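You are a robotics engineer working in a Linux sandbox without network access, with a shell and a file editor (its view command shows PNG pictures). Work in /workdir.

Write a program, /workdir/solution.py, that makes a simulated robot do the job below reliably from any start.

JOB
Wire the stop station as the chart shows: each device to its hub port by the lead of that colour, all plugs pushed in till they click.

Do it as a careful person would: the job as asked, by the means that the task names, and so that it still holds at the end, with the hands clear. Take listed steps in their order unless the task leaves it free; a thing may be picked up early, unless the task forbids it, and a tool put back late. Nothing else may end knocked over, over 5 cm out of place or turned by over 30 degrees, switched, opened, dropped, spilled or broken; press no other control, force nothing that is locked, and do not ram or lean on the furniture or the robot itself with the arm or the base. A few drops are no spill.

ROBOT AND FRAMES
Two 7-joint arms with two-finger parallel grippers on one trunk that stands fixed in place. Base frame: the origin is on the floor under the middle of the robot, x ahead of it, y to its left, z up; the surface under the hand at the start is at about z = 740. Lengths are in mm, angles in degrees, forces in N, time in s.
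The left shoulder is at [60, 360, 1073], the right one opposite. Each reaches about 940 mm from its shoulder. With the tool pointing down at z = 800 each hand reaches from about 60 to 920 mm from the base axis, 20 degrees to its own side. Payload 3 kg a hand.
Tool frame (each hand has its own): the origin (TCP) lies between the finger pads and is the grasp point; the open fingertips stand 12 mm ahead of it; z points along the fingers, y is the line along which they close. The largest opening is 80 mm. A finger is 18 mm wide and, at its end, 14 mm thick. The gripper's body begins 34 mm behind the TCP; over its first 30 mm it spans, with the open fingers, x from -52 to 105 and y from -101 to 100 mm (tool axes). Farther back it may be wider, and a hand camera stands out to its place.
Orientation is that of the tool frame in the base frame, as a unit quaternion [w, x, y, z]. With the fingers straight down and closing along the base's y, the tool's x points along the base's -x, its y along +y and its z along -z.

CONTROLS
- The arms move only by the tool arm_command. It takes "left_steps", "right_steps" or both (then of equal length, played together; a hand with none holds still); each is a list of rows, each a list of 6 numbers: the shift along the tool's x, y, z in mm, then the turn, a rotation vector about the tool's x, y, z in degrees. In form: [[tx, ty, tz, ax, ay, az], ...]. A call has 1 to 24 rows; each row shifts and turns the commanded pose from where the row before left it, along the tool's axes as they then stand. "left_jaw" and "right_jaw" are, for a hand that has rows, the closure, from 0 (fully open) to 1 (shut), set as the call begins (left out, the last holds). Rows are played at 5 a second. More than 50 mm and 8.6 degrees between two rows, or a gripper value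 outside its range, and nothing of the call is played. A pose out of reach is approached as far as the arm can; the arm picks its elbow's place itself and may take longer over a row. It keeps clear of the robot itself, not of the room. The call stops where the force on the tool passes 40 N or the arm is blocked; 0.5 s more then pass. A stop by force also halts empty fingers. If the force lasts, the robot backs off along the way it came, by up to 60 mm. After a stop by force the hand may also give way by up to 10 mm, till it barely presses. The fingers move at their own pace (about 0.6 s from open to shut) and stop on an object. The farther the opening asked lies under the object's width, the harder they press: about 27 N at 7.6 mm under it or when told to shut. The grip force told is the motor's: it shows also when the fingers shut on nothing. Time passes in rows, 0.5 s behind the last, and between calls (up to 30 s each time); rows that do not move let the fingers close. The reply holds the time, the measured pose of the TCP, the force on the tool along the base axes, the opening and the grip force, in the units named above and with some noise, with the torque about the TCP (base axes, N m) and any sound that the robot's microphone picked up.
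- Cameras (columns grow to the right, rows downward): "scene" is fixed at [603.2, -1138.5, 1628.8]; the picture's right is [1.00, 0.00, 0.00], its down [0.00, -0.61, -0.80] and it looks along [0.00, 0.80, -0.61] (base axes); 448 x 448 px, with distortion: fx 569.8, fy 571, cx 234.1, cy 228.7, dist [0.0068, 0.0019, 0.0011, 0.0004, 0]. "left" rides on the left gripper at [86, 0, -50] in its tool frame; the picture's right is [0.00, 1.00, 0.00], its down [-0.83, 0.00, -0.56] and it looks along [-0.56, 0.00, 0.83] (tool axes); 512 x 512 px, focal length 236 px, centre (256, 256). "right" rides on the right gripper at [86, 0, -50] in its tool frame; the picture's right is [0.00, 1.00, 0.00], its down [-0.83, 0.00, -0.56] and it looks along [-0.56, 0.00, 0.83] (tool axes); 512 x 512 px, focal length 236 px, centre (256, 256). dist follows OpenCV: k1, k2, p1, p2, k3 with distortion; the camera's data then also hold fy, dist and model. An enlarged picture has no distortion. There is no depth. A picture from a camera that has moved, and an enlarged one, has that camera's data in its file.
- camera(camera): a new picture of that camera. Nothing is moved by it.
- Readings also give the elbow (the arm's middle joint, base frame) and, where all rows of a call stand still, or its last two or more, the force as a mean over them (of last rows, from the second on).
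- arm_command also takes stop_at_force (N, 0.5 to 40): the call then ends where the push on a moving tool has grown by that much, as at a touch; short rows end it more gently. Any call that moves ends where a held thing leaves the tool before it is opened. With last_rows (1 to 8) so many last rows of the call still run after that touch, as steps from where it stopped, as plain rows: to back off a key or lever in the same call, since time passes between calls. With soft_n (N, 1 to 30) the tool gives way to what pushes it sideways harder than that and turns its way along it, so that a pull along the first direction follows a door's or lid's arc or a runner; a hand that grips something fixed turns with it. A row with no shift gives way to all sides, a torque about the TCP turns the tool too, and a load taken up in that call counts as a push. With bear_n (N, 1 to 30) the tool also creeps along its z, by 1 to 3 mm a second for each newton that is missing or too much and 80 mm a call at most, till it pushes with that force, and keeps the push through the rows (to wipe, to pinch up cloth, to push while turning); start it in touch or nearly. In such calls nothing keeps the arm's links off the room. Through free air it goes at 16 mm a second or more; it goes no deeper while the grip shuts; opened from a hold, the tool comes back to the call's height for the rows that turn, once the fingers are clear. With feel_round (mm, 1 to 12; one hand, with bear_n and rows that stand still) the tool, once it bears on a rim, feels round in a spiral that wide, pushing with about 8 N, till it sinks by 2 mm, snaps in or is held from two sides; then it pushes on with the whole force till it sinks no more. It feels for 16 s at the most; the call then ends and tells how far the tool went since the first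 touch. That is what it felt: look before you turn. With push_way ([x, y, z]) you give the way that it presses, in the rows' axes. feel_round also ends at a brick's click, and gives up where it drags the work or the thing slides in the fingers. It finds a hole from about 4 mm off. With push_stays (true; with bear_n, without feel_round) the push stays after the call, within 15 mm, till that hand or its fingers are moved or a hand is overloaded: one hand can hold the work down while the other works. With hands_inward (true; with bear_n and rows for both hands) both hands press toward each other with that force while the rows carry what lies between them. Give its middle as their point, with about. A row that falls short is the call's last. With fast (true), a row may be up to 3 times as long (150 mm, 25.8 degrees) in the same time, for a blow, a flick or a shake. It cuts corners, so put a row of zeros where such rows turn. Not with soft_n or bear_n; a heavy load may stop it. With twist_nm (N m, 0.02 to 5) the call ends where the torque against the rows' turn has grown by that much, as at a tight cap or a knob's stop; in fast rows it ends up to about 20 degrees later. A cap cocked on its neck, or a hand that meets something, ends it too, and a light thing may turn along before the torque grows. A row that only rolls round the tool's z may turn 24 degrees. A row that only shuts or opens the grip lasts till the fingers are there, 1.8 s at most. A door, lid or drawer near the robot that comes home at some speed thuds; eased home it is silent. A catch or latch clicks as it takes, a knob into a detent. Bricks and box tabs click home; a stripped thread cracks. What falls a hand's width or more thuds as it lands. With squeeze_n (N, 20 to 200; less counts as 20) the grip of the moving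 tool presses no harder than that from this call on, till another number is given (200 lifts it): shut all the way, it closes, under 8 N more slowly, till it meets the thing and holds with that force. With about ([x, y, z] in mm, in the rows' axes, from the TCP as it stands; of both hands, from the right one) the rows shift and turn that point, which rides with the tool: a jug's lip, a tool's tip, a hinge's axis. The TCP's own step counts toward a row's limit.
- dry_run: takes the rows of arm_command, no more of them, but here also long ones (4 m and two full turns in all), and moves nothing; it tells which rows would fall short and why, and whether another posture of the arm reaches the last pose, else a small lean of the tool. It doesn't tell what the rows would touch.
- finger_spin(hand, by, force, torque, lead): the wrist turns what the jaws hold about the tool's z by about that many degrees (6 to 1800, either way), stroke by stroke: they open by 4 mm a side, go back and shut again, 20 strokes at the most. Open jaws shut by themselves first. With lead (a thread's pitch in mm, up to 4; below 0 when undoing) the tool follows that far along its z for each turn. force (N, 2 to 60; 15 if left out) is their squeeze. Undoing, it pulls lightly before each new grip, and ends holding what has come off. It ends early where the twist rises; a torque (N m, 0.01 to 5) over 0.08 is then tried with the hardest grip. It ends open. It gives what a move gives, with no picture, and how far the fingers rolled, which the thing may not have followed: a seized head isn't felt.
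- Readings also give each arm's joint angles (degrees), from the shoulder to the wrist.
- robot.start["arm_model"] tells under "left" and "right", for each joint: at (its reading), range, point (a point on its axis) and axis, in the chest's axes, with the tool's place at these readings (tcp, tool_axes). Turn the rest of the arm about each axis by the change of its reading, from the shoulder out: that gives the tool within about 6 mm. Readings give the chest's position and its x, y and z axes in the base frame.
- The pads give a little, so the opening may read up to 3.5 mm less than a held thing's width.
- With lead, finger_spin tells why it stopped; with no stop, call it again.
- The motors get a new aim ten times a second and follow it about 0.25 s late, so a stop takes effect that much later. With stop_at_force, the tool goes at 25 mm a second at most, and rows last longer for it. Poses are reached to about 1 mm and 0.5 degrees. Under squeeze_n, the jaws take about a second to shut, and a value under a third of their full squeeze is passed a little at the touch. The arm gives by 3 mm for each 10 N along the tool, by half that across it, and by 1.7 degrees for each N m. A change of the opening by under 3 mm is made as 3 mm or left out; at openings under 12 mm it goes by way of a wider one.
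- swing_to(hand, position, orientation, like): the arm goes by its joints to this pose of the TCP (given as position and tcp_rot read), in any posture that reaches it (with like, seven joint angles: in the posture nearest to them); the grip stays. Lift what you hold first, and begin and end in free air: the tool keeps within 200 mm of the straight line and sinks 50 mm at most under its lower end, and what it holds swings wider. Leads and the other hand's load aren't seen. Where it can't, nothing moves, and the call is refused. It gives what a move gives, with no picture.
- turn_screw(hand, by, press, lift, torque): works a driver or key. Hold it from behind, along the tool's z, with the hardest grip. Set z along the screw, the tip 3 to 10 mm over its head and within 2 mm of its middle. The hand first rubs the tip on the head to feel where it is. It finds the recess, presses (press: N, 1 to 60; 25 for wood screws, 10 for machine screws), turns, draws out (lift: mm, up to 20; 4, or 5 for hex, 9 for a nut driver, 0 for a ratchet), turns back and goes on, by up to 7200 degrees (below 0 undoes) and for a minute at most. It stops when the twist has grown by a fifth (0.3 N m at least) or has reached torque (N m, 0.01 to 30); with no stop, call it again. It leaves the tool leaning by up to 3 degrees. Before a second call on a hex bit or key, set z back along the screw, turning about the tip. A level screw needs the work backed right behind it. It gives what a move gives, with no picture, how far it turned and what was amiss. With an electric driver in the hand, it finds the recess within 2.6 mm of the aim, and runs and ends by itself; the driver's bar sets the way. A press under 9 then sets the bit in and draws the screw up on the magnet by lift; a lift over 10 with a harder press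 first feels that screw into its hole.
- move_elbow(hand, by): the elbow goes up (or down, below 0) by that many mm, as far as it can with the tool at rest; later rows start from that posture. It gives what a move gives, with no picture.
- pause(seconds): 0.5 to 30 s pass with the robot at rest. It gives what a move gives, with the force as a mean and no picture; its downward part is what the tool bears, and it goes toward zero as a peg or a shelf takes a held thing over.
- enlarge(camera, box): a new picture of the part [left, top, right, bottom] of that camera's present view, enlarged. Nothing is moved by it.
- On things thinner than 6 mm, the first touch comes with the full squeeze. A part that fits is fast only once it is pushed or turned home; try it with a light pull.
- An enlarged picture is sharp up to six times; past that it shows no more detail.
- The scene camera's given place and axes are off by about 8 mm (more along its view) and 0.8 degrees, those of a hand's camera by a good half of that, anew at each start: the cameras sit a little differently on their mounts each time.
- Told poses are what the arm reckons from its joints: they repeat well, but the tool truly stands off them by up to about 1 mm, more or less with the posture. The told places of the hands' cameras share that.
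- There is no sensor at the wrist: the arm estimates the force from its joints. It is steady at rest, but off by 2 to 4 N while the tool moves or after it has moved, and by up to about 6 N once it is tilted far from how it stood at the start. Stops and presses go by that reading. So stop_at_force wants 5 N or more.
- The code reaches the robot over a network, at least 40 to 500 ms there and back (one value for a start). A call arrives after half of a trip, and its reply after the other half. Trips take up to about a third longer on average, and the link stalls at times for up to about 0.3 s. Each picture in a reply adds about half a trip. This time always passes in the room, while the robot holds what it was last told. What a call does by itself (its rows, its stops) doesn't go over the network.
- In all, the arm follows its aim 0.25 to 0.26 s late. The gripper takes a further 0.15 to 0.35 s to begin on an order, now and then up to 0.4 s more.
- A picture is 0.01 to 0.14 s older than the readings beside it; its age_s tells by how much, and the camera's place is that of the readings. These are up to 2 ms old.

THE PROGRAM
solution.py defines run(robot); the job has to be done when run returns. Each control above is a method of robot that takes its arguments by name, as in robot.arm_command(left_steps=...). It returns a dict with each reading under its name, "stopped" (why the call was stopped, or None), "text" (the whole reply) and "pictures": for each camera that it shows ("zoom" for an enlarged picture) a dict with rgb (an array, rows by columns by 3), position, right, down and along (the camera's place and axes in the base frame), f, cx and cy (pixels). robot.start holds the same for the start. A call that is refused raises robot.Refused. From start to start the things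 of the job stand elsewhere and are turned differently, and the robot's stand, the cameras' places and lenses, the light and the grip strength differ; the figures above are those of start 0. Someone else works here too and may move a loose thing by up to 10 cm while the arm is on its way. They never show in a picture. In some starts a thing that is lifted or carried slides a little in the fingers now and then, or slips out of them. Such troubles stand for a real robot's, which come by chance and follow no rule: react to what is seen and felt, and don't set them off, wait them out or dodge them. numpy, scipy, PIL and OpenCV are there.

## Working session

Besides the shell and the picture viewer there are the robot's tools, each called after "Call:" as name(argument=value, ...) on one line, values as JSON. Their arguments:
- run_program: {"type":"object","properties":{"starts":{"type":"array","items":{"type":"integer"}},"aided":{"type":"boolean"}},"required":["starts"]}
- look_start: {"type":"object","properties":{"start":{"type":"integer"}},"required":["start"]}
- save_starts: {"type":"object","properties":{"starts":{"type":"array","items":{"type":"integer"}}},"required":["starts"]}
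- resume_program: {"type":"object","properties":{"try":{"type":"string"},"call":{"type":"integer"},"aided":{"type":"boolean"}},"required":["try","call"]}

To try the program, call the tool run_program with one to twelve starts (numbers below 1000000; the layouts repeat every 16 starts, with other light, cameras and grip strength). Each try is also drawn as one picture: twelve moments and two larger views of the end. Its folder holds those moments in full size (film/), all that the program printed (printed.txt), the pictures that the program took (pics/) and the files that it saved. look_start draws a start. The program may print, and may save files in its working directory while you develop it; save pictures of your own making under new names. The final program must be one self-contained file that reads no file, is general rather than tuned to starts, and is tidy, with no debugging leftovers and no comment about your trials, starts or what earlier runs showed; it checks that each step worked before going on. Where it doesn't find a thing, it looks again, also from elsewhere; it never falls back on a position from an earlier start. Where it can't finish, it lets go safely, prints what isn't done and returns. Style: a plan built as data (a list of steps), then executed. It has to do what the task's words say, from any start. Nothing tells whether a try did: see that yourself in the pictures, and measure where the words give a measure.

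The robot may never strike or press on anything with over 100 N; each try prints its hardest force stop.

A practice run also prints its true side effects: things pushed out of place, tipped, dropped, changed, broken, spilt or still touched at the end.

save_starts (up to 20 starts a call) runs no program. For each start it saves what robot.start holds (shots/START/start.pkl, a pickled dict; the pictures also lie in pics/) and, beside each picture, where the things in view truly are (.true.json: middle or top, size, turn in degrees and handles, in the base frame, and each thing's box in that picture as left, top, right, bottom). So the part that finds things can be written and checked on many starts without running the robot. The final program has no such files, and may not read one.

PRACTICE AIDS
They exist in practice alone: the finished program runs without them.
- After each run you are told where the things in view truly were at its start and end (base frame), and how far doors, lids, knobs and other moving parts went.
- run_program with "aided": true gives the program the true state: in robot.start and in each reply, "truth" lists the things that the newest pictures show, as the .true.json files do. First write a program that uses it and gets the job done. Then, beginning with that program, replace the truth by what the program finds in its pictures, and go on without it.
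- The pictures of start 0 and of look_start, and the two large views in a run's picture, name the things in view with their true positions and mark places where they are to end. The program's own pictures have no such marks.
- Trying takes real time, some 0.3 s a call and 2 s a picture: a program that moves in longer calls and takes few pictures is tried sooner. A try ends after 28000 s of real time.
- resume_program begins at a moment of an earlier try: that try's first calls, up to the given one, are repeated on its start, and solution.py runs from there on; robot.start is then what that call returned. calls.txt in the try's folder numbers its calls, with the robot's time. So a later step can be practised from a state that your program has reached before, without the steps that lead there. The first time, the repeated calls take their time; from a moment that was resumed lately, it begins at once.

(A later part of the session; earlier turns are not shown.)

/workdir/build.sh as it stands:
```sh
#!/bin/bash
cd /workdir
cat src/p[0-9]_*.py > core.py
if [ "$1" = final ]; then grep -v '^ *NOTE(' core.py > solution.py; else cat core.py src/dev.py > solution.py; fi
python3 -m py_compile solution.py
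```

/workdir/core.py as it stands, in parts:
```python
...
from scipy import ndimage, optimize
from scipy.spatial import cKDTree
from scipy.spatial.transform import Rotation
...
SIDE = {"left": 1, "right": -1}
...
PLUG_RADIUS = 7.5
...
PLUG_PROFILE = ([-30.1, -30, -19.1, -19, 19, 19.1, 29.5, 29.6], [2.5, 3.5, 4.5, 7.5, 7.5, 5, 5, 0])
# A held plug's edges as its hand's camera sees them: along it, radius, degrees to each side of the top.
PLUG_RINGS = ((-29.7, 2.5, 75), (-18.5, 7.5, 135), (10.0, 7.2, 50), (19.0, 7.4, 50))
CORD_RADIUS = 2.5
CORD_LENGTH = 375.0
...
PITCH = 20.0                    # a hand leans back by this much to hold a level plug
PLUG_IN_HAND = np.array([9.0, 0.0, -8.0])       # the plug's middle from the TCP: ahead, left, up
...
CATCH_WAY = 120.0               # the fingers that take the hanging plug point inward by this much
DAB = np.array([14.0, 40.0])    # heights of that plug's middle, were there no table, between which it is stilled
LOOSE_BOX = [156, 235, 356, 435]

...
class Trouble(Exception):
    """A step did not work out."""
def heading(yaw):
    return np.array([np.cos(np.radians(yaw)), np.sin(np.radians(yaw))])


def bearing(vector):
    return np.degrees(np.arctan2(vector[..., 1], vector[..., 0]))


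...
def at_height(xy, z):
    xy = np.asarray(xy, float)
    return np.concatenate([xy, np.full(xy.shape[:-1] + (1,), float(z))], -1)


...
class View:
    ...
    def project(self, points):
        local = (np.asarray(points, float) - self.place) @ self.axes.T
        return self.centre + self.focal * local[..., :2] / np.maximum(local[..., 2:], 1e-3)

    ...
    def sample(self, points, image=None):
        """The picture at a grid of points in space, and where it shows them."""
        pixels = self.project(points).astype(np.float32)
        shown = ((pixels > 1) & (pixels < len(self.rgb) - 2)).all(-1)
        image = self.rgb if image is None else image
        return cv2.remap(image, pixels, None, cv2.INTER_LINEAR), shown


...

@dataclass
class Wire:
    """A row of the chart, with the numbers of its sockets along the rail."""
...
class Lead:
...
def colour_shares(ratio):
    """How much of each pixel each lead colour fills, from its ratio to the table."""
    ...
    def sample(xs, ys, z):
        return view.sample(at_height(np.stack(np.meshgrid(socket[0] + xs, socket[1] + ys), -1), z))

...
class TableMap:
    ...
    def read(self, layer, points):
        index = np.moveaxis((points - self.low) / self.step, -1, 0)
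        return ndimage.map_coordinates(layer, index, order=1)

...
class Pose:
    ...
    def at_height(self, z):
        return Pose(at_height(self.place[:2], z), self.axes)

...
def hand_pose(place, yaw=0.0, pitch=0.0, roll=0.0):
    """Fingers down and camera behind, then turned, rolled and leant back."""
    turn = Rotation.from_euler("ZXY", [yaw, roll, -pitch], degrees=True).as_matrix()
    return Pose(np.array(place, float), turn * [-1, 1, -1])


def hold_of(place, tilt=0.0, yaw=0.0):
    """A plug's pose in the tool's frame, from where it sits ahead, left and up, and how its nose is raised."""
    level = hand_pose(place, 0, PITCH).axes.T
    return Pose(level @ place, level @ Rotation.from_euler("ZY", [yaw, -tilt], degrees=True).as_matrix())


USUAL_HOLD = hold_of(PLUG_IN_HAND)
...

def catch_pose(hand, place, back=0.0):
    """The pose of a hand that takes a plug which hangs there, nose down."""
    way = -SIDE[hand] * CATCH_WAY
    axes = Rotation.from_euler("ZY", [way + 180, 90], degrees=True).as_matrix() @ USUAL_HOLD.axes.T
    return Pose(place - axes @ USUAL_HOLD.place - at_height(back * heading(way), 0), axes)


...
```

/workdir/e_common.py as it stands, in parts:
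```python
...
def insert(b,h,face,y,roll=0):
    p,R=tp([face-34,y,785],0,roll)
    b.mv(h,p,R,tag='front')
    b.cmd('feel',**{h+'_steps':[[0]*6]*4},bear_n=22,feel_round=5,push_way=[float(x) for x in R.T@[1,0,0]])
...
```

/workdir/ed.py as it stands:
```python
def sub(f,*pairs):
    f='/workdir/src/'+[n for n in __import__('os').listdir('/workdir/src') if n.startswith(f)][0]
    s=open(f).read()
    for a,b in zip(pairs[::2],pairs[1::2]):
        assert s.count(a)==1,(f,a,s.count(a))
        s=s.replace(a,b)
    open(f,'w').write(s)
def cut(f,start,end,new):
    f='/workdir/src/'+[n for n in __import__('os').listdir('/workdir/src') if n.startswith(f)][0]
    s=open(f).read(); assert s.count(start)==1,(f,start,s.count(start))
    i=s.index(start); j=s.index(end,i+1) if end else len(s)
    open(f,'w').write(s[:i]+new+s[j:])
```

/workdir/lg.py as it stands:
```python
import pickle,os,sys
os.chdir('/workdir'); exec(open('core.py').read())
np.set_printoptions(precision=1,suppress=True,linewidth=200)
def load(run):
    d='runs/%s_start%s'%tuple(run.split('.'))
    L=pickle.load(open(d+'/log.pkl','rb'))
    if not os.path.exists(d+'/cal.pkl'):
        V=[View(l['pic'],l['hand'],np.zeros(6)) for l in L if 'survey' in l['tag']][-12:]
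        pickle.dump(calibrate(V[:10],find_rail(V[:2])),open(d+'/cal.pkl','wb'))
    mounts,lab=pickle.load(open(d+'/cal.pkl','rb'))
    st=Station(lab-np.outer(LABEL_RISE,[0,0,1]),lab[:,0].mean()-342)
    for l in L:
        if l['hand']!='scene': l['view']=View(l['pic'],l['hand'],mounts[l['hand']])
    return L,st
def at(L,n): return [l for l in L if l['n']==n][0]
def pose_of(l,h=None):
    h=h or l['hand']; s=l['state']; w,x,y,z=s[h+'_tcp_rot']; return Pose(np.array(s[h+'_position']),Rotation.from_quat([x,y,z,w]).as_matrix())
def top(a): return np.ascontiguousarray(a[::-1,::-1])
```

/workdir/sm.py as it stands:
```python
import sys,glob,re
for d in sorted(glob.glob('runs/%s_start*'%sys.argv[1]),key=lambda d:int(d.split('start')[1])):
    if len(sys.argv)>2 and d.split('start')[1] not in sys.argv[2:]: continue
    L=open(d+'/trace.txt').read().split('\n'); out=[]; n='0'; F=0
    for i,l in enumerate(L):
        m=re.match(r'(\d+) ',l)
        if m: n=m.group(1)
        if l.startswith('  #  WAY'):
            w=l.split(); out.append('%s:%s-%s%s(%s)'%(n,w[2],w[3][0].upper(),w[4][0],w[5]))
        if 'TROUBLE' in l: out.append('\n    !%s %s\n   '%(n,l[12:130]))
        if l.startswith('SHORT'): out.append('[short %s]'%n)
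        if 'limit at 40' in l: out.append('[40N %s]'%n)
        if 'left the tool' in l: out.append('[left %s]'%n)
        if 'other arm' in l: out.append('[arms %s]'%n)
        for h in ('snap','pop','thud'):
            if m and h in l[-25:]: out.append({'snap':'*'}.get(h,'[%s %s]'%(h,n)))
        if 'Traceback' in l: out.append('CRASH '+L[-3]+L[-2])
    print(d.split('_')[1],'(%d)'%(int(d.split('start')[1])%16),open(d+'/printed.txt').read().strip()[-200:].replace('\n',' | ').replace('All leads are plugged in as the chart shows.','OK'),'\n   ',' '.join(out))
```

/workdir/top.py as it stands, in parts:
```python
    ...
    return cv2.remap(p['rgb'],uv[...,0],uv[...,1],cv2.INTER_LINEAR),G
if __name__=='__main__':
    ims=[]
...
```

```bash
cd /workdir; python3 sm.py 028; grep -h HANG runs/028_start*/trace.txt | awk '{printf "%s%s", substr($0,11), (NR%3?" |":"\n")}'
```

```text
start32 (0) Not done: plugging in the leads. The white lead is not in. 
    30:blue-Tr(0.0) [left 36] [thud 36] 
    !38 hoist stopped in row 8 (right hand): the held thing left the tool; the commanded pose is now the measured one 
    [left 38] 44:blue-Tr(0.0) * * 98:white-Dl(4.2) 112:red-Tr(1.5) * * 161:yellow-Dr(2.2) 174:white-Tl(0.0) 
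    !204 plug_into_device the white plug has slid too far in the fingers 
    
    !232 plug_into_device the white plug has slid too far in the fingers 
    
    !260 plug_into_device the white plug has slid too far in the fingers 
    278:yellow-Tr(0.1) * * 331:green-Tl(0.0) 
    !358 catch_other_plug the green plug was missed 
    * 
    !392 plug_into_hub the plug is not seen in the hand 
    [pop 401] 
    !426 plug_into_device the green plug has slid too far in the fingers 
    444:green-Dr(0.9) 
    !451 lay_out the green cord was missed 
    457:green-Dr(0.9) 
    !464 lay_out the green cord was missed 
    470:white-Dl(2.1) 483:white-Tl(0.0) 
    !489 take_plug stopped in row 8 (left hand): the force on the tool changed by as much as was asked; the commanded pose now 
    495:green-Tr(0.1) * 
    !538 plug_into_hub the plug is not seen in the hand 
    [pop 547] 
    !571 plug_into_device the green plug has slid too far in the fingers 
    * * 623:white-Tl(0.1) 
    !653 plug_into_device the white plug has slid too far in the fingers 
    
    !681 plug_into_device the white plug has slid too far in the fingers 
    
    !709 plug_into_device the white plug has slid too far in the fingers 
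    726:white-Dl(1.0) 739:white-Dl(1.2) 
    !751 lay_out the white lead does not come free 
    757:white-Dl(1.3) 
    !768 lay_out the white lead does not come free 
    774:white-Tr(0.2) 
    !804 plug_into_device the white plug has slid too far in the fingers 
    821:white-Tl(0.1) 
    !851 plug_into_device the white plug has slid too far in the fingers 
    
    !879 plug_into_device the white plug has slid too far in the fingers 
    
    !907 plug_into_device the white plug has slid too far in the fingers 
    925:white-Dl(0.8) [thud 934] 
    !936 lay_out the white lead does not come free 
    
    !944 lay_out no lead lies where it can be taken 
    
    !949 lay_out no lead lies where it can be taken 
   
start33 (1) OK 
    30:blue-Tr(0.1) * * 84:green-Tl(0.1) 
    !111 catch_other_plug the green plug was missed 
    * * 154:red-Tr(1.3) 
    !181 catch_other_plug the red plug was missed 
    * * 226:white-Dl(1.5) 239:white-Tl(0.1) * * 288:yellow-Tr(1.3) * *
start34 (2) Not done: plugging in the leads. The yellow lead is not in. The blue lead is not in. 
    30:yellow-Tl(0.4) 
    !60 plug_into_device the plug is not seen in the hand 
    
    !88 plug_into_device the yellow plug has slid too far in the fingers 
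    
    !116 plug_into_device the yellow plug has slid too far in the fingers 
    133:blue-Dl(2.2) 148:green-Tl(0.1) [left 154] 
    !156 hoist stopped in row 7 (left hand): the held thing left the tool; the commanded pose is now the measured one 
    [left 156] 162:red-Tl(1.2) * 
    !200 plug_into_hub the plug is not seen in the hand 
    [pop 209] * * 262:green-Tl(0.1) 
    !289 catch_other_plug the green plug was missed 
    
    !315 plug_into_device the plug is not seen in the hand 
    
    !343 plug_into_device the plug is not seen in the hand 
    360:green-Dr(1.7) 373:white-Dl(2.1) 386:yellow-Dr(2.8) 401:white-Dl(0.9) 414:white-Tl(0.0) * * 464:blue-Dr(2.2) 477:green-Dr(1.1) 491:green-Dr(1.2) 504:green-Tl(0.2) 
    !534 plug_into_device the green plug has slid too far in the fingers 
    * * 580:yellow-Dr(1.3) 594:yellow-Tl(0.1) * 
    !642 plug_into_hub the plug is not seen in the hand 
    [pop 651] 
    !677 plug_into_device the yellow plug has slid too far in the fingers 
    
    !705 plug_into_device the yellow plug has slid too far in the fingers 
    723:yellow-Dr(1.2) 736:blue-Dr(2.2) 750:yellow-Dr(1.2) 
    !761 lay_out the yellow lead does not come free 
    767:blue-Dr(2.0) 
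    !778 lay_out the blue lead does not come free 
    785:yellow-Tr(0.5) 
    !816 plug_into_device the plug is not seen in the hand 
    834:yellow-Dr(0.8) 
    !838 lay_out the yellow lead has moved 
    844:blue-Dr(1.4) 
    !855 lay_out the blue lead does not come free 
    862:blue-Tr(4.0) 
    !868 take_plug stopped in row 8 (right hand): the force on the tool changed by as much as was asked; the commanded pose now
    875:blue-Tr(3.9) 
    !881 take_plug stopped in row 8 (right hand): the force on the tool changed by as much as was asked; the commanded pose now
    887:blue-Tr(4.1) 
    !893 take_plug stopped in row 8 (right hand): the force on the tool changed by as much as was asked; the commanded pose now
    900:blue-Tr(4.0) 
    !906 take_plug stopped in row 8 (right hand): the force on the tool changed by as much as was asked; the commanded pose now
   
start37 (5) OK 
    30:green-Tl(0.0) * * 79:yellow-Dr(1.2) 94:white-Dl(1.2) 107:yellow-Tr(0.0) 
    !137 plug_into_device the yellow plug has slid too far in the fingers 
    
    !165 plug_into_device the yellow plug has slid too far in the fingers 
    * * 212:blue-Dr(1.4) 227:red-Tr(0.2) * * 275:blue-Tl(1.0) * * 323:white-Dl(1.8) 337:white-Tl(0.0) * *
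left [ -3.4 -10.    1. ] 4 |left [ -3.4 -10.    1. ] 4 |left [ -3.4 -10.    1. ] 4
left [2.6 8.  1. ] 4 |left [2.6 8.  1. ] 4 |left [2.6 8.  1. ] 4
right [-4.4 12.  11. ] 25 |right [-4.4 12.  11. ] 25 |right [-4.4 12.  11. ] 25
right [ 0.6 -2.   7. ] 23 |right [ 0.6 -2.   7. ] 23 |right [ 0.6 -2.   7. ] 23
right [ 3.6 -4.   3. ] 23 |right [ 3.6 -4.   3. ] 23 |right [ 3.6 -4.   3. ] 23
left [-4.4 10.   0. ] 3 |left [-4.4 10.   0. ] 3 |left [-4.4 10.   0. ] 3
right [-40.4  14.    4. ] 3 |right [-30.4  16.    2. ] 2 |right [ 8.6 -1.  -2. ] 6
right [-29.4   0.    2. ] 2 |right [-24.4   7.    0. ] 0 |right [-12.4   7.   -1. ] 2
right [  3.6 -11.   -4. ] 8 |right [  3.6 -11.   -4. ] 8 |right [  3.6 -11.   -4. ] 8
left [-17.4  18.   45. ] 12 |left [-17.4  18.   45. ] 12 |left [-17.4  18.   45. ] 12
right [ 7.6 -8.  12. ] 19 |right [ 7.6 -8.  12. ] 19 |right [ 7.6 -8.  12. ] 19
left [-1.4  9.   2. ] 7 |left [-1.4  9.   2. ] 7 |left [-1.4  9.   2. ] 7
right [-7.4 -2.  17. ] 26 |right [-7.4 -2.  17. ] 26 |right [-7.4 -2.  17. ] 26
right [-6.4 -6.  15. ] 26 |right [-6.4 -6.  15. ] 26 |right [-6.4 -6.  15. ] 26
right [-4.4 -8.  16. ] 26 |right [-4.4 -8.  16. ] 26 |right [-4.4 -8.  16. ] 26
left [ 3.6 25.   3. ] 17 |left [ 3.6 24.   3. ] 17 |left [ 9.6 32.   4. ] 18
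right [-1.4  3.  10. ] 23 |right [-1.4  3.  10. ] 23 |right [-1.4  3.  10. ] 23
right [ 0.6 -3.   8. ] 23 |right [ 0.6 -3.   8. ] 23 |right [ 0.6 -3.   8. ] 23
right [ 2.6 -5.   6. ] 24 |right [ 2.6 -5.   6. ] 24 |right [ 2.6 -5.   6. ] 24
left [ 7.5 35.   5. ] 9 |left [-16.5  28.    8. ] 6 |left [ -4.5 -17.    4. ] 3
right [-2.5  7.  -2. ] 2 |right [-24.5 -19.    3. ] 2 |right [ 0.5  3.  -1. ] 3
right [-27.5   1.    2. ] 2 |right [-25.5 -13.    1. ] 2 |right [ 1.5  2.  -1. ] 3
left [11.5 -9.   2. ] 5 |left [31.5  0.   3. ] 9 |left [5.5 8.  3. ] 5
left [-0.5  9.   4. ] 4 |left [-0.5  9.   4. ] 4 |left [-0.5  9.   4. ] 4
right [  1.5 -13.   -1. ] 4 |right [  1.5 -13.   -1. ] 4 |right [  0.5 -15.    0. ] 4
left [-3.5  9.  -1. ] 3 |left [-3.5  9.  -1. ] 3 |left [-3.5  9.  -1. ] 3
right [-4.1 -6.   0. ] 3 |right [-4.1 -6.   0. ] 3 |right [-4.1 -6.   0. ] 3
left [-11.1  13.   -1. ] 11 |left [-11.1  13.   -1. ] 11 |left [-11.1  13.   -1. ] 11
left [-9.1 11.  -1. ] 10 |left [-9.1 11.  -1. ] 10 |left [-9.1 11.  -1. ] 10
right [-2.1  6.   2. ] 5 |right [-2.1  6.   2. ] 5 |right [-2.1  6.   2. ] 5
left [ 2.9  9.  14. ] 9 |left [ 2.9  9.  14. ] 9 |left [ 2.9  9.  14. ] 9
right [-9.1  8.  -4. ] 2 |right [-25.1 -14.   -2. ] 2 |right [ 4.9 -3.  -5. ] 3
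right [-0.1  6.  -5. ] 3 |right [-0.1  6.  -5. ] 3 |right [-0.1  6.  -5. ] 3
left [-0.1 10.   7. ] 11 |left [-0.1 10.   7. ] 11 |left [-0.1 10.   7. ] 11
right [-3.1 -8.  -4. ] 3 |right [-3.1 -8.  -4. ] 3 |right [-3.1 -8.  -4. ] 3
right [ -4.1 -18.    0. ] 12 |right [ -4.1 -18.    0. ] 12 |right [ -4.1 -18.    0. ] 12
left [-11.1   9.  -13. ] 12 |left [-11.1   9.  -13. ] 12 |left [-11.1   9.  -13. ] 12
right [ -0.1 -11.   14. ] 10 |right [  2.9 -18.   13. ] 10 |right [  9.9 -25.   14. ] 11
right [  5.9 -12.   11. ] 22 |right [  7.9 -17.   11. ] 23 |right [ 14.9 -29.   12. ] 22
left [ 7.9 25.  21. ] 29 |left [ 7.9 25.  21. ] 29 |left [ 7.9 25.  21. ] 29
left [-3.1 24.  18. ] 19 |left [-1.1 29.  19. ] 20 |left [ 0.9 34.  19. ] 20
right [-0.4 -8.  -1. ] 4 |right [-0.4 -8.  -1. ] 4 |right [-0.4 -8.  -1. ] 4
left [ 41.6 -50.    4. ] 13 |left [ 46.6 -49.    4. ] 13 |left [ 25.6 -26.   -1. ] 8
left [-42.4   8.    0. ] 3 |left [-29.4   1.   -2. ] 1 |left [ 3.6 -6.  -4. ] 6
left [ 3.6 -6.  -4. ] 6 |left [ 3.6 -6.  -4. ] 6 |left [ 3.6 -6.  -4. ] 6
left [-2.4  9.   4. ] 4 |left [-2.4  9.   4. ] 4 |left [-2.4  9.   4. ] 4
right [-3.4  9.   6. ] 3 |right [-3.4  9.   6. ] 3 |right [-3.4  9.   6. ] 3
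right [-2.4 -7.   0. ] 3 |right [-2.4 -7.   0. ] 3 |right [-2.4 -7.   0. ] 3
```

```bash
cd /workdir && python3 - <<'E'
import pickle
for s in (32,34):
  L=pickle.load(open('runs/028_start%d/log.pkl'%s,'rb'))
  print([l['n'] for l in L if 'catch' in l['tag']][::3])
E
python3 tv.py c=3 028.32:90-180 028.32:440-500 028.34:130-150
```

```text
[64, 133, 194, 222, 250, 298, 352, 357, 375, 417, 516, 562, 590, 644, 672, 700, 795, 842, 870, 898]
[50, 78, 106, 182, 224, 283, 288, 306, 334, 436, 525, 553, 615, 668, 696, 807]
```

View /workdir/v/s.png

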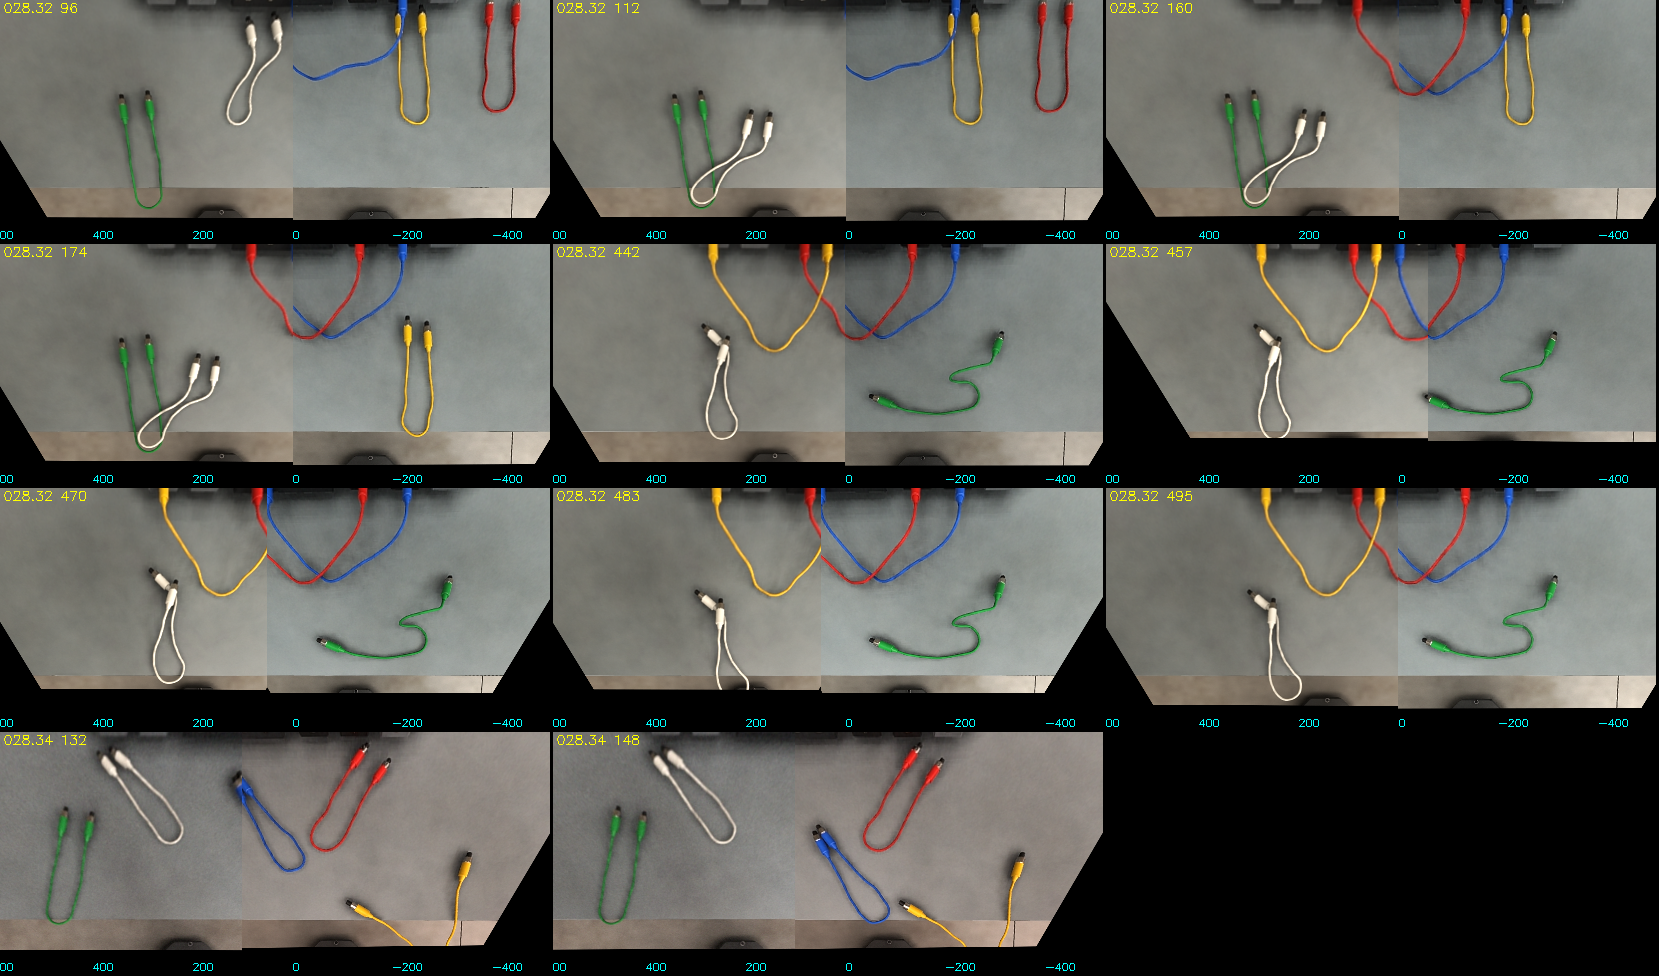

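```bash
cd /workdir && python3 - <<'E'
import pickle,cv2,numpy as np
ims=[]
for s,ns in ((32,[64,133,194,298,352,417,516,644,700]),(34,[50,106,182,283,436,615]),(33,None),(37,None)):
  L=pickle.load(open('runs/028_start%d/log.pkl'%s,'rb'))
  C=[l for l in L if 'catch' in l['tag'] and l['box']]
  for l in (C[::3][:5 if s==37 else 4] if ns is None else [l for l in C if l['n'] in ns]):
    im=cv2.resize(np.ascontiguousarray(l['pic']['rgb'][::-1,::-1]),(256,256),interpolation=cv2.INTER_AREA); cv2.putText(im,'%d %d'%(s,l['n']),(3,12),0,0.45,(255,255,0),1); ims.append(im)
while len(ims)%6: ims.append(ims[0]*0)
cv2.imwrite('v/s.png',np.vstack([np.hstack(ims[i:i+6]) for i in range(0,len(ims),6)])[...,::-1])
print([t for t in l['truth'] if 'plug' in t['name']][:2])
E
```

```text
[{'name': 'yellow plug', 'centre': [726.0, 25.0, 785.0], 'size': [15.0, 15.0, 59.0], 'yaw': -91.0, 'tilt': 90, 'foot_top_z': [778.0, 793.0]}, {'name': 'yellow plug', 'centre': [727.0, 225.0, 785.0], 'size': [15.0, 15.0, 59.0], 'yaw': 90.0, 'tilt': 90, 'foot_top_z': [775.0, 795.0]}]
```

View /workdir/v/s.png

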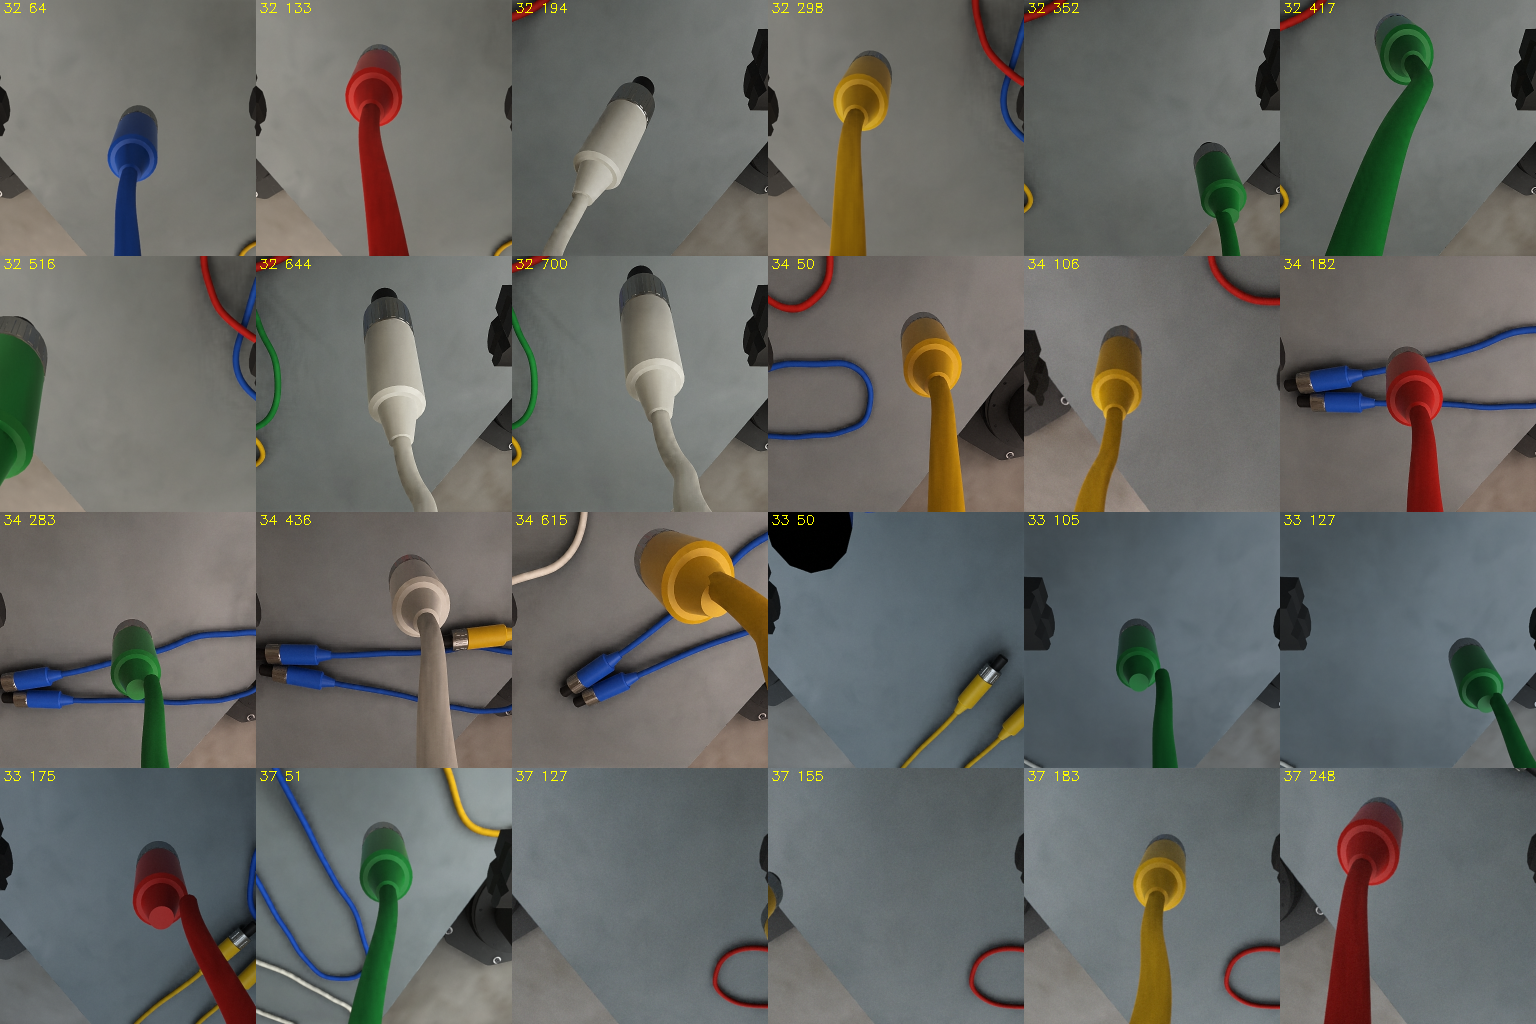

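```bash
cd /workdir && grep -A12 -E "^(48|125) " runs/028_start33/trace.txt | head -14 | cut -c1-150; grep -A12 -E "^(125) " runs/028_start37/trace.txt | cut -c1-150; python3 - <<'E'
exec(open('lg.py').read())
ims=[]
for r,ns,c in (('028.33',(50,51,53),'blue'),('028.37',(127,128,130,155,156,158),'yellow')):
  L,st=load(r)
  for n in ns:
    l=at(L,n); t=[t for t in l['truth'] if t['name']==c+' plug']
    print(n,l['pic'].get('age_s'),np.array(l['pic']['position']),[(x['centre'],l['view'].project(x['centre'])) for x in t])
    ims.append(cv2.resize(l['pic']['rgb'],(200,200)))
cv2.imwrite('v/s.png',np.hstack(ims)[...,::-1])
E
```

```text
48 t 91.8 r [596.7, -0.2, 1249.0] F [0.8, 0.9, 0.5] w 13.9  held [11.3  0.2 -8. ] tilt 90  
49 t 94.5 l [534.7, 7.1, 884.4] F [1.0, -1.6, -1.2] w 79.9   
50 enlarge left
  #  HANG left [ 7.5 35.   5. ] 9
51 enlarge left
  #  HANG left [-16.5  28.    8. ] 6
52 t 96.8 l [516.5, 34.7, 891.9] F [1.2, -2.0, -1.7] w 79.9   
53 enlarge left
  #  HANG left [ -4.5 -17.    4. ] 3
54 t 98.7 l [516.5, 34.6, 891.8] F [1.2, -2.0, -1.6] w 13.5  held [ 10.8  -0.2 -13.3] tilt 6  
  # carry_to_rail
55 t 104.4 l [647.1, 88.5, 866.2] F [-0.5, -0.1, -0.7] w 13.5  held [ 11.    0.5 -13.1] tilt 94  
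55 t 104.4 r [653.5, -178.5, 929.9] F [-0.1, 0.0, -0.4] w 13.9  held [10.5  0.5 -7.9] tilt 90  
--
125 t 235.1 r [576.3, -60.6, 1249.2] F [-0.5, -0.4, -1.8] w 14.1  held [11.7 -0.5 -8.2] tilt 90  
126 t 237.6 l [513.6, -53.2, 884.5] F [0.4, -3.0, 2.0] w 80.1   
127 enlarge left
  #  HANG left [ 41.6 -50.    4. ] 13
128 enlarge left
  #  HANG left [ 46.6 -49.    4. ] 13
129 t 240.6 l [560.2, -101.9, 887.0] F [-0.8, -3.1, 2.3] w 80.1   
130 enlarge left
  #  HANG left [ 25.6 -26.   -1. ] 8
131 t 242.0 l [560.2, -101.8, 887.0] F [-0.9, -3.1, 2.3] w 14.1  held [11.   0.2  1.9] tilt 1  
  # carry_to_rail
132 t 247.5 l [647.4, 156.0, 871.8] F [0.0, -2.7, 0.4] w 14.1  held [11.6  0.   1.2] tilt 90  
132 t 247.5 r [640.4, -114.5, 948.3] F [0.4, 0.6, 0.0] w 14.1  held [11.6 -0.4 -8.3] tilt 89  
50 0.038 [542.6  21.2 982.2] [([537.0, 35.0, 880.0], array([321.7, 633. ])), ([608.0, 0.0, 1241.0], array([-43820731.9, -83663534.8]))]
51 0.021 [542.6  21.2 982.2] [([513.0, 28.0, 883.0], array([447. , 448.6])), ([608.0, 0.0, 1241.0], array([-43834794. , -83667490.6]))]
53 0.032 [525.9  49.6 989.9] [([525.0, -17.0, 879.0], array([ 65.1, 153. ])), ([608.0, 0.0, 1241.0], array([-60357669.1, -89858409.9]))]
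127 0.046 [523.6 -36.8 981.9] [([588.0, -61.0, 1241.0], array([-41912697.3, -85793153.5])), ([551.0, -110.0, 879.0], array([-72.6, 179.5]))]
128 0.026 [523.6 -36.8 982. ] [([588.0, -61.0, 1241.0], array([-41945771.6, -85756303.6])), ([556.0, -109.0, 879.0], array([-100.4,  198. ]))]
130 0.031 [569.9 -86.1 984.5] [([588.0, -61.0, 1241.0], array([ -2257613. , -74782811.8])), ([535.0, -86.0, 874.0], array([467.8, 390.4]))]
155 0.05 [523.7 -37.  981.1] [([588.0, -60.0, 1241.0], array([-41117296.6, -85683288.5])), ([467.0, -52.0, 875.0], array([512.9, 230.3]))]
156 0.03 [523.7 -37.  981.1] [([588.0, -60.0, 1241.0], array([-41116880.2, -85667488.2])), ([480.0, -59.0, 873.0], array([424.3, 237. ]))]
158 0.033 [494.5 -36.4 979.5] [([588.0, -60.0, 1241.0], array([-56360653.2, -78269690.7])), ([513.0, -66.0, 871.0], array([ 66.5, 391.7]))]
```

View /workdir/v/s.png

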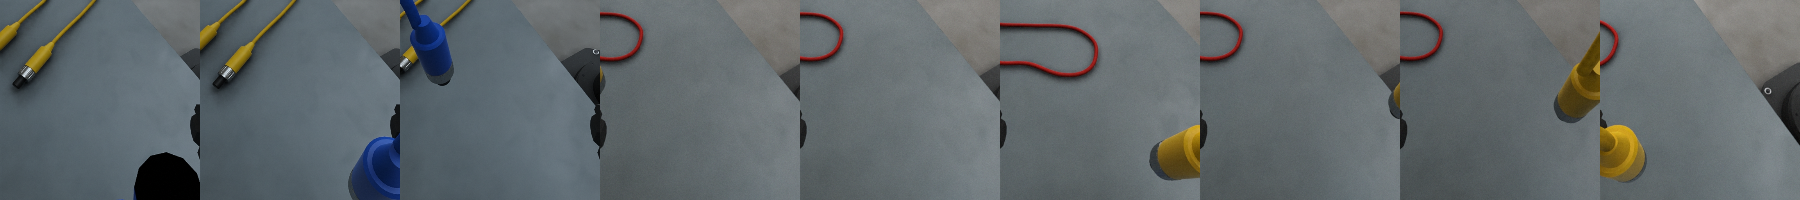

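```bash
cd /workdir && python3 - <<'E'
import sys; sys.path.insert(0,'/workdir')
from ed import *
cut('p0',"# A held plug's edges",'CORD_RADIUS','''# A plug's edges: from and to along it, radius, from and to in degrees round it from the side that faces
# the camera, and how far the way across the edge leans toward the nose.
HELD_EDGES = ((-29.7, -29.7, 2.5, 0, 75, 0), (-18.5, -18.5, 7.5, 0, 135, 0),
              (10, 10, 7.2, 0, 50, 0), (19, 19, 7.4, 0, 50, 0))
BODY_EDGES = ((-17, 8, 7.45, 88, 88, 0), (-18.5, -18.5, 7.5, 95, 135, -0.5), (10, 10, 7.2, 0, 70, 1))
HANGING_EDGES = BODY_EDGES + ((12, 18, 7.4, 88, 88, 0), (19, 19, 7.4, 0, 70, 1), (29.5, 29.5, 5, 0, 80, 1))
''')
cut('p4','def catch_pose','@dataclass\nclass Station','''def catch_pose(hand, place, nose=DOWN, back=0.0):
    """The pose of a hand that takes a plug which hangs there; the fingers themselves right a sideways slant."""
    way = heading(-SIDE[hand] * CATCH_WAY)
    slant = np.clip(np.degrees(np.arctan2(nose[:2] @ way, -nose[2])), *CATCH_SLANTS)
    axes = Rotation.from_euler("ZY", [bearing(-way), 90 + slant], degrees=True).as_matrix() @ USUAL_HOLD.axes.T
    return Pose(place - axes @ USUAL_HOLD.place - at_height(back * way, 0), axes)


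class PlugFit:
    """Matches a plug's edges to a picture. A fit is its middle, its tilt and its yaw in a given frame."""

    def __init__(self, view, image, edges, frame):
        self.view, self.image, self.frame = view, image, frame
        points = []
        for first, last, radius, start, end, lean in edges:
            count = round(np.hypot(last - first, np.radians(end - start) * radius) / 1.3) + 1
            points += [(along, radius, side * angle, lean) for side in (1, -1) for along, angle
                       in zip(np.linspace(first, last, count), np.radians(np.linspace(start, end, count)))]
        self.along, self.radius, self.angle, self.lean = np.transpose(points)[..., None]

    def in_space(self, fits):
        noses = Rotation.from_euler("ZY", fits[..., [4, 3]] * [1, -1], degrees=True).apply([1, 0, 0])
        return self.frame.place + fits[..., :3] @ self.frame.axes.T, noses @ self.frame.axes.T

    def match(self, fits, width):
        middles, noses = (part[:, None] for part in self.in_space(np.atleast_2d(fits)))
        aside = np.cross(noses, self.view.place - middles)
        aside /= np.linalg.norm(aside, axis=-1, keepdims=True)
        outward = np.cos(self.angle) * np.cross(aside, noses) + np.sin(self.angle) * aside
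        edge, across = middles + self.along * noses + self.radius * outward, width * (outward + self.lean * noses)
        inner, outer = (self.view.sample(edge + side * across, self.image)[0] for side in (-1, 1))
        contrast = np.linalg.norm(np.atleast_3d(inner - outer), axis=-1)
        return (contrast / (contrast + 1)).mean(1)

    def best_of(self, fits, width):
        return fits[self.match(fits, width).argmax()]

    def polished(self, starts, steps, width):
        """The best fit near any of these, and how well it matches."""
        results = [optimize.minimize(lambda fit: -self.match(fit, width)[0], start, method="Nelder-Mead", options=dict(
            initial_simplex=start + np.vstack([np.zeros(5), steps]), xatol=0.05, fatol=1e-4)) for start in starts]
        best = min(results, key=lambda result: result.fun)
        return best.x, -best.fun


def softened(view):
    return cv2.GaussianBlur(np.sqrt(view.rgb), (0, 0), 1.3)


def find_hold(view, pose):
    """How the plug sits in the hand, from its edges in an enlarged picture."""
    level = Pose(pose.place, pose.axes @ hand_pose([0, 0, 0], 0, PITCH).axes.T)
    fitter = PlugFit(view, softened(view), HELD_EDGES, level)
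    shifts = np.array(list(product(range(-12, 13, 3), (-1, -0.5, 0, 0.5, 1), np.arange(-10, 7, 0.5), [0], [0])))
    starts = np.array([fitter.best_of(shifts + [*PLUG_IN_HAND, tilt, 0], 0.4) for tilt in range(-14, 31, 2)])
    fit, match = fitter.polished(starts[np.argsort(fitter.match(starts, 0.4))[-5:]], np.diag([2, 0.3, 0.3, 1.5, 1.5]), 0.2)
    NOTE("", "HOLD", fit, 100 * match)
    if match < 0.5:
        raise Trouble("the plug is not seen in the hand")
    return hold_of(fit[:3], *fit[3:])


def find_hanging(view, colour, near, spread):
    """The middle and the nose's way of the plug that hangs about there, or None."""
    ratio = cv2.GaussianBlur((view.rgb + 2) / (np.median(view.rgb, axis=(0, 1)) + 2), (0, 0), 1.5)
    coloured = np.clip(colour_shares(ratio)[colour] / 0.25, 0, 1).astype(np.float32)
    thickness = ndimage.distance_transform_edt(ndimage.binary_closing(coloured > 0.5, iterations=2))
    peaks = np.argwhere((thickness == ndimage.maximum_filter(thickness, 25)) & (thickness > 0))
    rays = view.rays(peaks[:, ::-1])
    places = view.place + rays * (view.focal * PLUG_RADIUS / thickness[tuple(peaks.T)])[:, None]
    places = places[np.linalg.norm(places - near, axis=1) < spread]
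    results = []
    while len(places) and len(results) < 3:
        place = places[np.linalg.norm(places - near, axis=1).argmin()]
        places = places[np.linalg.norm(places - place, axis=1) > 15]
        frame = Pose(place, Rotation.from_euler("Y", 90, degrees=True).as_matrix())
        sight = (place - view.place) @ frame.axes / np.linalg.norm(place - view.place)
        aside = np.cross(sight, [1, 0, 0]) / np.hypot(*sight[1:])
        steps = block_diag([6 * sight, aside, 2 * np.cross(aside, sight)], 6 * np.eye(2))
        rough = PlugFit(view, 3 * cv2.GaussianBlur(coloured, (0, 0), 4), BODY_EDGES, frame)
        tilts = np.array(list(product([0], [0], [0], range(-36, 37, 6), range(-36, 37, 6))), float)
        noses = rough.in_space(tilts)[1] @ frame.axes
        start = rough.best_of(np.concatenate([tilts + np.pad(along * noses, ((0, 0), (0, 2))) for along in range(-5, 14, 3)]), 1.5)
        start, overlap = rough.polished([start], steps, 1.2)
        fine = PlugFit(view, softened(view), HANGING_EDGES, frame)
        around = start + np.array(list(product(np.arange(-1, 1.1, 0.5), [0], np.arange(-1, 1.1, 0.25), *2 * [np.arange(-1, 1.1, 0.5)]))) @ steps
        fit, match = fine.polished(around[np.argsort(fine.match(around, 0.6))[-3:]], steps / 3, 0.3)
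        results.append((match + overlap, overlap, match, *fine.in_space(fit)))
    best = max(results, key=lambda result: result[0], default=None)
    NOTE("", "FIT", best)
    return best[3:] if best and best[1] > 0.4 and best[2] > 0.35 else None


''')
sub('p0','from scipy.spatial import','from scipy.linalg import block_diag\nfrom scipy.spatial import',
'LOOSE_BOX =','CATCH_SLANTS = (-22.0, 30.0)\nDOWN = np.array([0.0, 0.0, -1.0])\nLOOSE_BOX =')
E
./build.sh; cat > t21.py <<'E'
exec(open('lg.py').read())
import re,time
last=[None]
def NOTE(*a): last[0]=a
ims=[]
def draw(v,res,lab):
    im=v.rgb.astype(np.uint8).copy()
    if res is not None:
        f=PlugFit(v,None,HANGING_EDGES,Pose(np.zeros(3),np.eye(3))); m,n=res
        a=np.cross(n,v.place-m); a/=np.linalg.norm(a); o=np.cos(f.angle)*np.cross(a,n)+np.sin(f.angle)*a
        for p in v.project(m+f.along*n+f.radius*o): cv2.circle(im,tuple(p.round().astype(int)),2,(255,0,255),-1)
    im=cv2.resize(top(im),(256,256),interpolation=cv2.INTER_AREA); cv2.putText(im,lab,(3,12),0,0.45,(255,255,0),1); return im
if __name__=='__main__':
  for r in sys.argv[1:]:
    L,st=load(r)
    C=[l for l in L if 'catch' in l['tag'] and l['box']]
    for l in C[::3]:
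        pose=pose_of(l); near=pose.place+pose.axes@USUAL_HOLD.place
        t=min([t for t in l['truth'] if 'plug' in t['name'] and t['centre'][2]>820],key=lambda t:np.linalg.norm(t['centre']-near)); col=t['name'].split()[0]
        t0=time.time(); res=find_hanging(l['view'],col,near,70); b=last[0][2]
        print(r,l['n'],col,'off',(t['centre']-near).round(), *( ['err',res[0]-t['centre'],'tilt %.0f/%d'%(np.degrees(np.arccos(-res[1][2])),t['tilt'])] if res else ['NONE']), b and '%.2f %.2f'%b[1:3],'%.1fs'%(time.time()-t0))
        ims.append(draw(l['view'],res,'%s %d'%(r,l['n'])))
  while len(ims)%7: ims.append(ims[0]*0)
  cv2.imwrite('v/s.png',np.vstack([np.hstack(ims[i:i+7]) for i in range(0,len(ims),7)])[...,::-1])
E
python3 t21.py 028.32 028.34 028.37
```

```text
028.32 64 blue off [ -3. -10.   1.] err [ 0.8  2.8 -0.5] tilt 4/4 0.74 0.74 0.3s
028.32 133 red off [2. 8. 1.] err [0.8 3.2 2.1] tilt 3/4 0.74 0.74 0.4s
028.32 194 white off [-4. 12. 11.] err [ 0.5  1.3 -5.8] tilt 28/25 0.71 0.62 0.5s
028.32 222 white off [ 0. -2.  7.] err [-38.3   6.6  34.7] tilt 30/23 0.71 0.55 0.5s
028.32 250 white off [ 4. -4.  3.] err [-41.8   8.1  39. ] tilt 29/23 0.68 0.56 0.6s
028.32 298 yellow off [-5. 11. -0.] err [ 0.4  2.5 -0.5] tilt 4/3 0.74 0.70 0.4s
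028.32 352 green off [-41.  14.   4.] err [ 0.9 -2.8  1.7] tilt 4/3 0.73 0.76 0.2s
028.32 374 green off [-29.  -0.   2.] err [ 1.4 -5.2  2.9] tilt 2/2 0.72 0.75 0.2s
028.32 416 green off [  4. -11.  -5.] err [ 0.4  0.9 10.1] tilt 7/8 0.72 0.63 0.4s
028.32 515 green off [-18.  18.  45.] err [-19.5   2.9 -63.6] tilt 20/12 0.70 0.62 0.3s
028.32 561 green off [ 8. -8. 11.] err [ 2.3 -0.1  1.6] tilt 18/19 0.75 0.76 0.2s
028.32 589 green off [-1.  9.  1.] err [1.3 4.  3.1] tilt 7/7 0.73 0.72 0.5s
028.32 643 white off [-7. -2. 17.] err [ -0.4   0.3 -11.1] tilt 29/26 0.62 0.55 0.5s
028.32 671 white off [-6. -6. 15.] err [ -0.9   1.3 -18.5] tilt 31/26 0.57 0.49 0.5s
028.32 699 white off [-4. -7. 15.] err [-36.1  11.6  23.3] tilt 30/26 0.67 0.57 0.5s
028.32 794 white off [ 4. 26.  3.] err [-9.7  6.2 -8.1] tilt 16/17 0.69 0.64 0.4s
028.32 841 white off [-2.  3.  9.] err [-35.7   0.4  33.7] tilt 30/23 0.70 0.55 0.6s
028.32 869 white off [ 1. -3.  8.] err [-37.8   7.1  36.4] tilt 29/23 0.70 0.55 0.6s
028.32 897 white off [ 3. -5.  6.] err [-40.3   8.5  37. ] tilt 29/24 0.69 0.56 0.6s
028.34 50 yellow off [-5. -6. -0.] err [-0.1 -3.1  0.3] tilt 3/3 0.74 0.70 0.5s
028.34 78 yellow off [-11.  13.  -1.] err [ 4.  -0.1  1.5] tilt 11/11 0.74 0.73 0.4s
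028.34 106 yellow off [-10.  11.  -1.] err [ 3.4 -0.2  1.7] tilt 9/10 0.74 0.74 0.3s
028.34 182 red off [-2.  6.  2.] err [ 0.3 -3.4  2.4] tilt 6/5 0.74 0.71 0.4s
028.34 224 red off [ 4.  9. 14.] err [ 4.1 -0.6  2. ] tilt 9/9 0.75 0.77 0.4s
028.34 283 green off [-10.   8.  -4.] err [2.8 0.6 1. ] tilt 2/2 0.72 0.71 0.3s
028.34 305 green off [-0.  6. -5.] err [ 0.4 -2.7  0.3] tilt 2/3 0.73 0.71 0.5s
028.34 333 green off [-0. 10.  7.] err [ 3.  -1.2  1.4] tilt 11/11 0.74 0.74 0.4s
028.34 435 white off [-3. -8. -4.] err [-44.6  19.3  16. ] tilt 32/3 0.70 0.63 0.6s
028.34 524 green off [ -4. -18.  -0.] err [-0.1 -2.4  1.5] tilt 11/12 0.73 0.75 0.3s
028.34 552 green off [-11.   9. -13.] err [ 4.2 -0.6  1.3] tilt 13/12 0.72 0.71 0.3s
028.34 614 yellow off [ -0. -11.  14.] err [-0.8 -1.2  0.7] tilt 10/10 0.75 0.70 0.4s
028.34 667 yellow off [  6. -12.  11.] err [-0.6 -0.9  0.8] tilt 21/22 0.75 0.73 0.3s
028.34 695 yellow off [ 8. 26. 20.] err [ 3.9 -2.8  1.3] tilt 19/29 0.75 0.66 0.6s
028.34 806 yellow off [-4. 24. 18.] err [ 4.2 -0.5  2. ] tilt 18/19 0.75 0.75 0.6s
028.37 51 green off [-1. -8. -1.] err [-1.9 -1.1  0.8] tilt 4/4 0.73 0.72 0.6s
028.37 127 yellow off [ 41. -50.   3.] NONE None 0.1s
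028.37 155 yellow off [-42.   8.   0.] NONE None 0.1s
028.37 183 yellow off [ 4. -6. -4.] err [1.1 0.1 0.6] tilt 6/6 0.74 0.70 0.5s
028.37 248 red off [-3. 10.  4.] err [1.9 0.8 3.2] tilt 3/4 0.74 0.75 0.4s
028.37 295 blue off [-4.  9.  6.] err [-1.  -0.9  0.2] tilt 3/3 0.74 0.75 0.3s
028.37 357 white off [-3. -7. -0.] err [-40.7   7.7  29.4] tilt 31/3 0.71 0.56 0.6s
```

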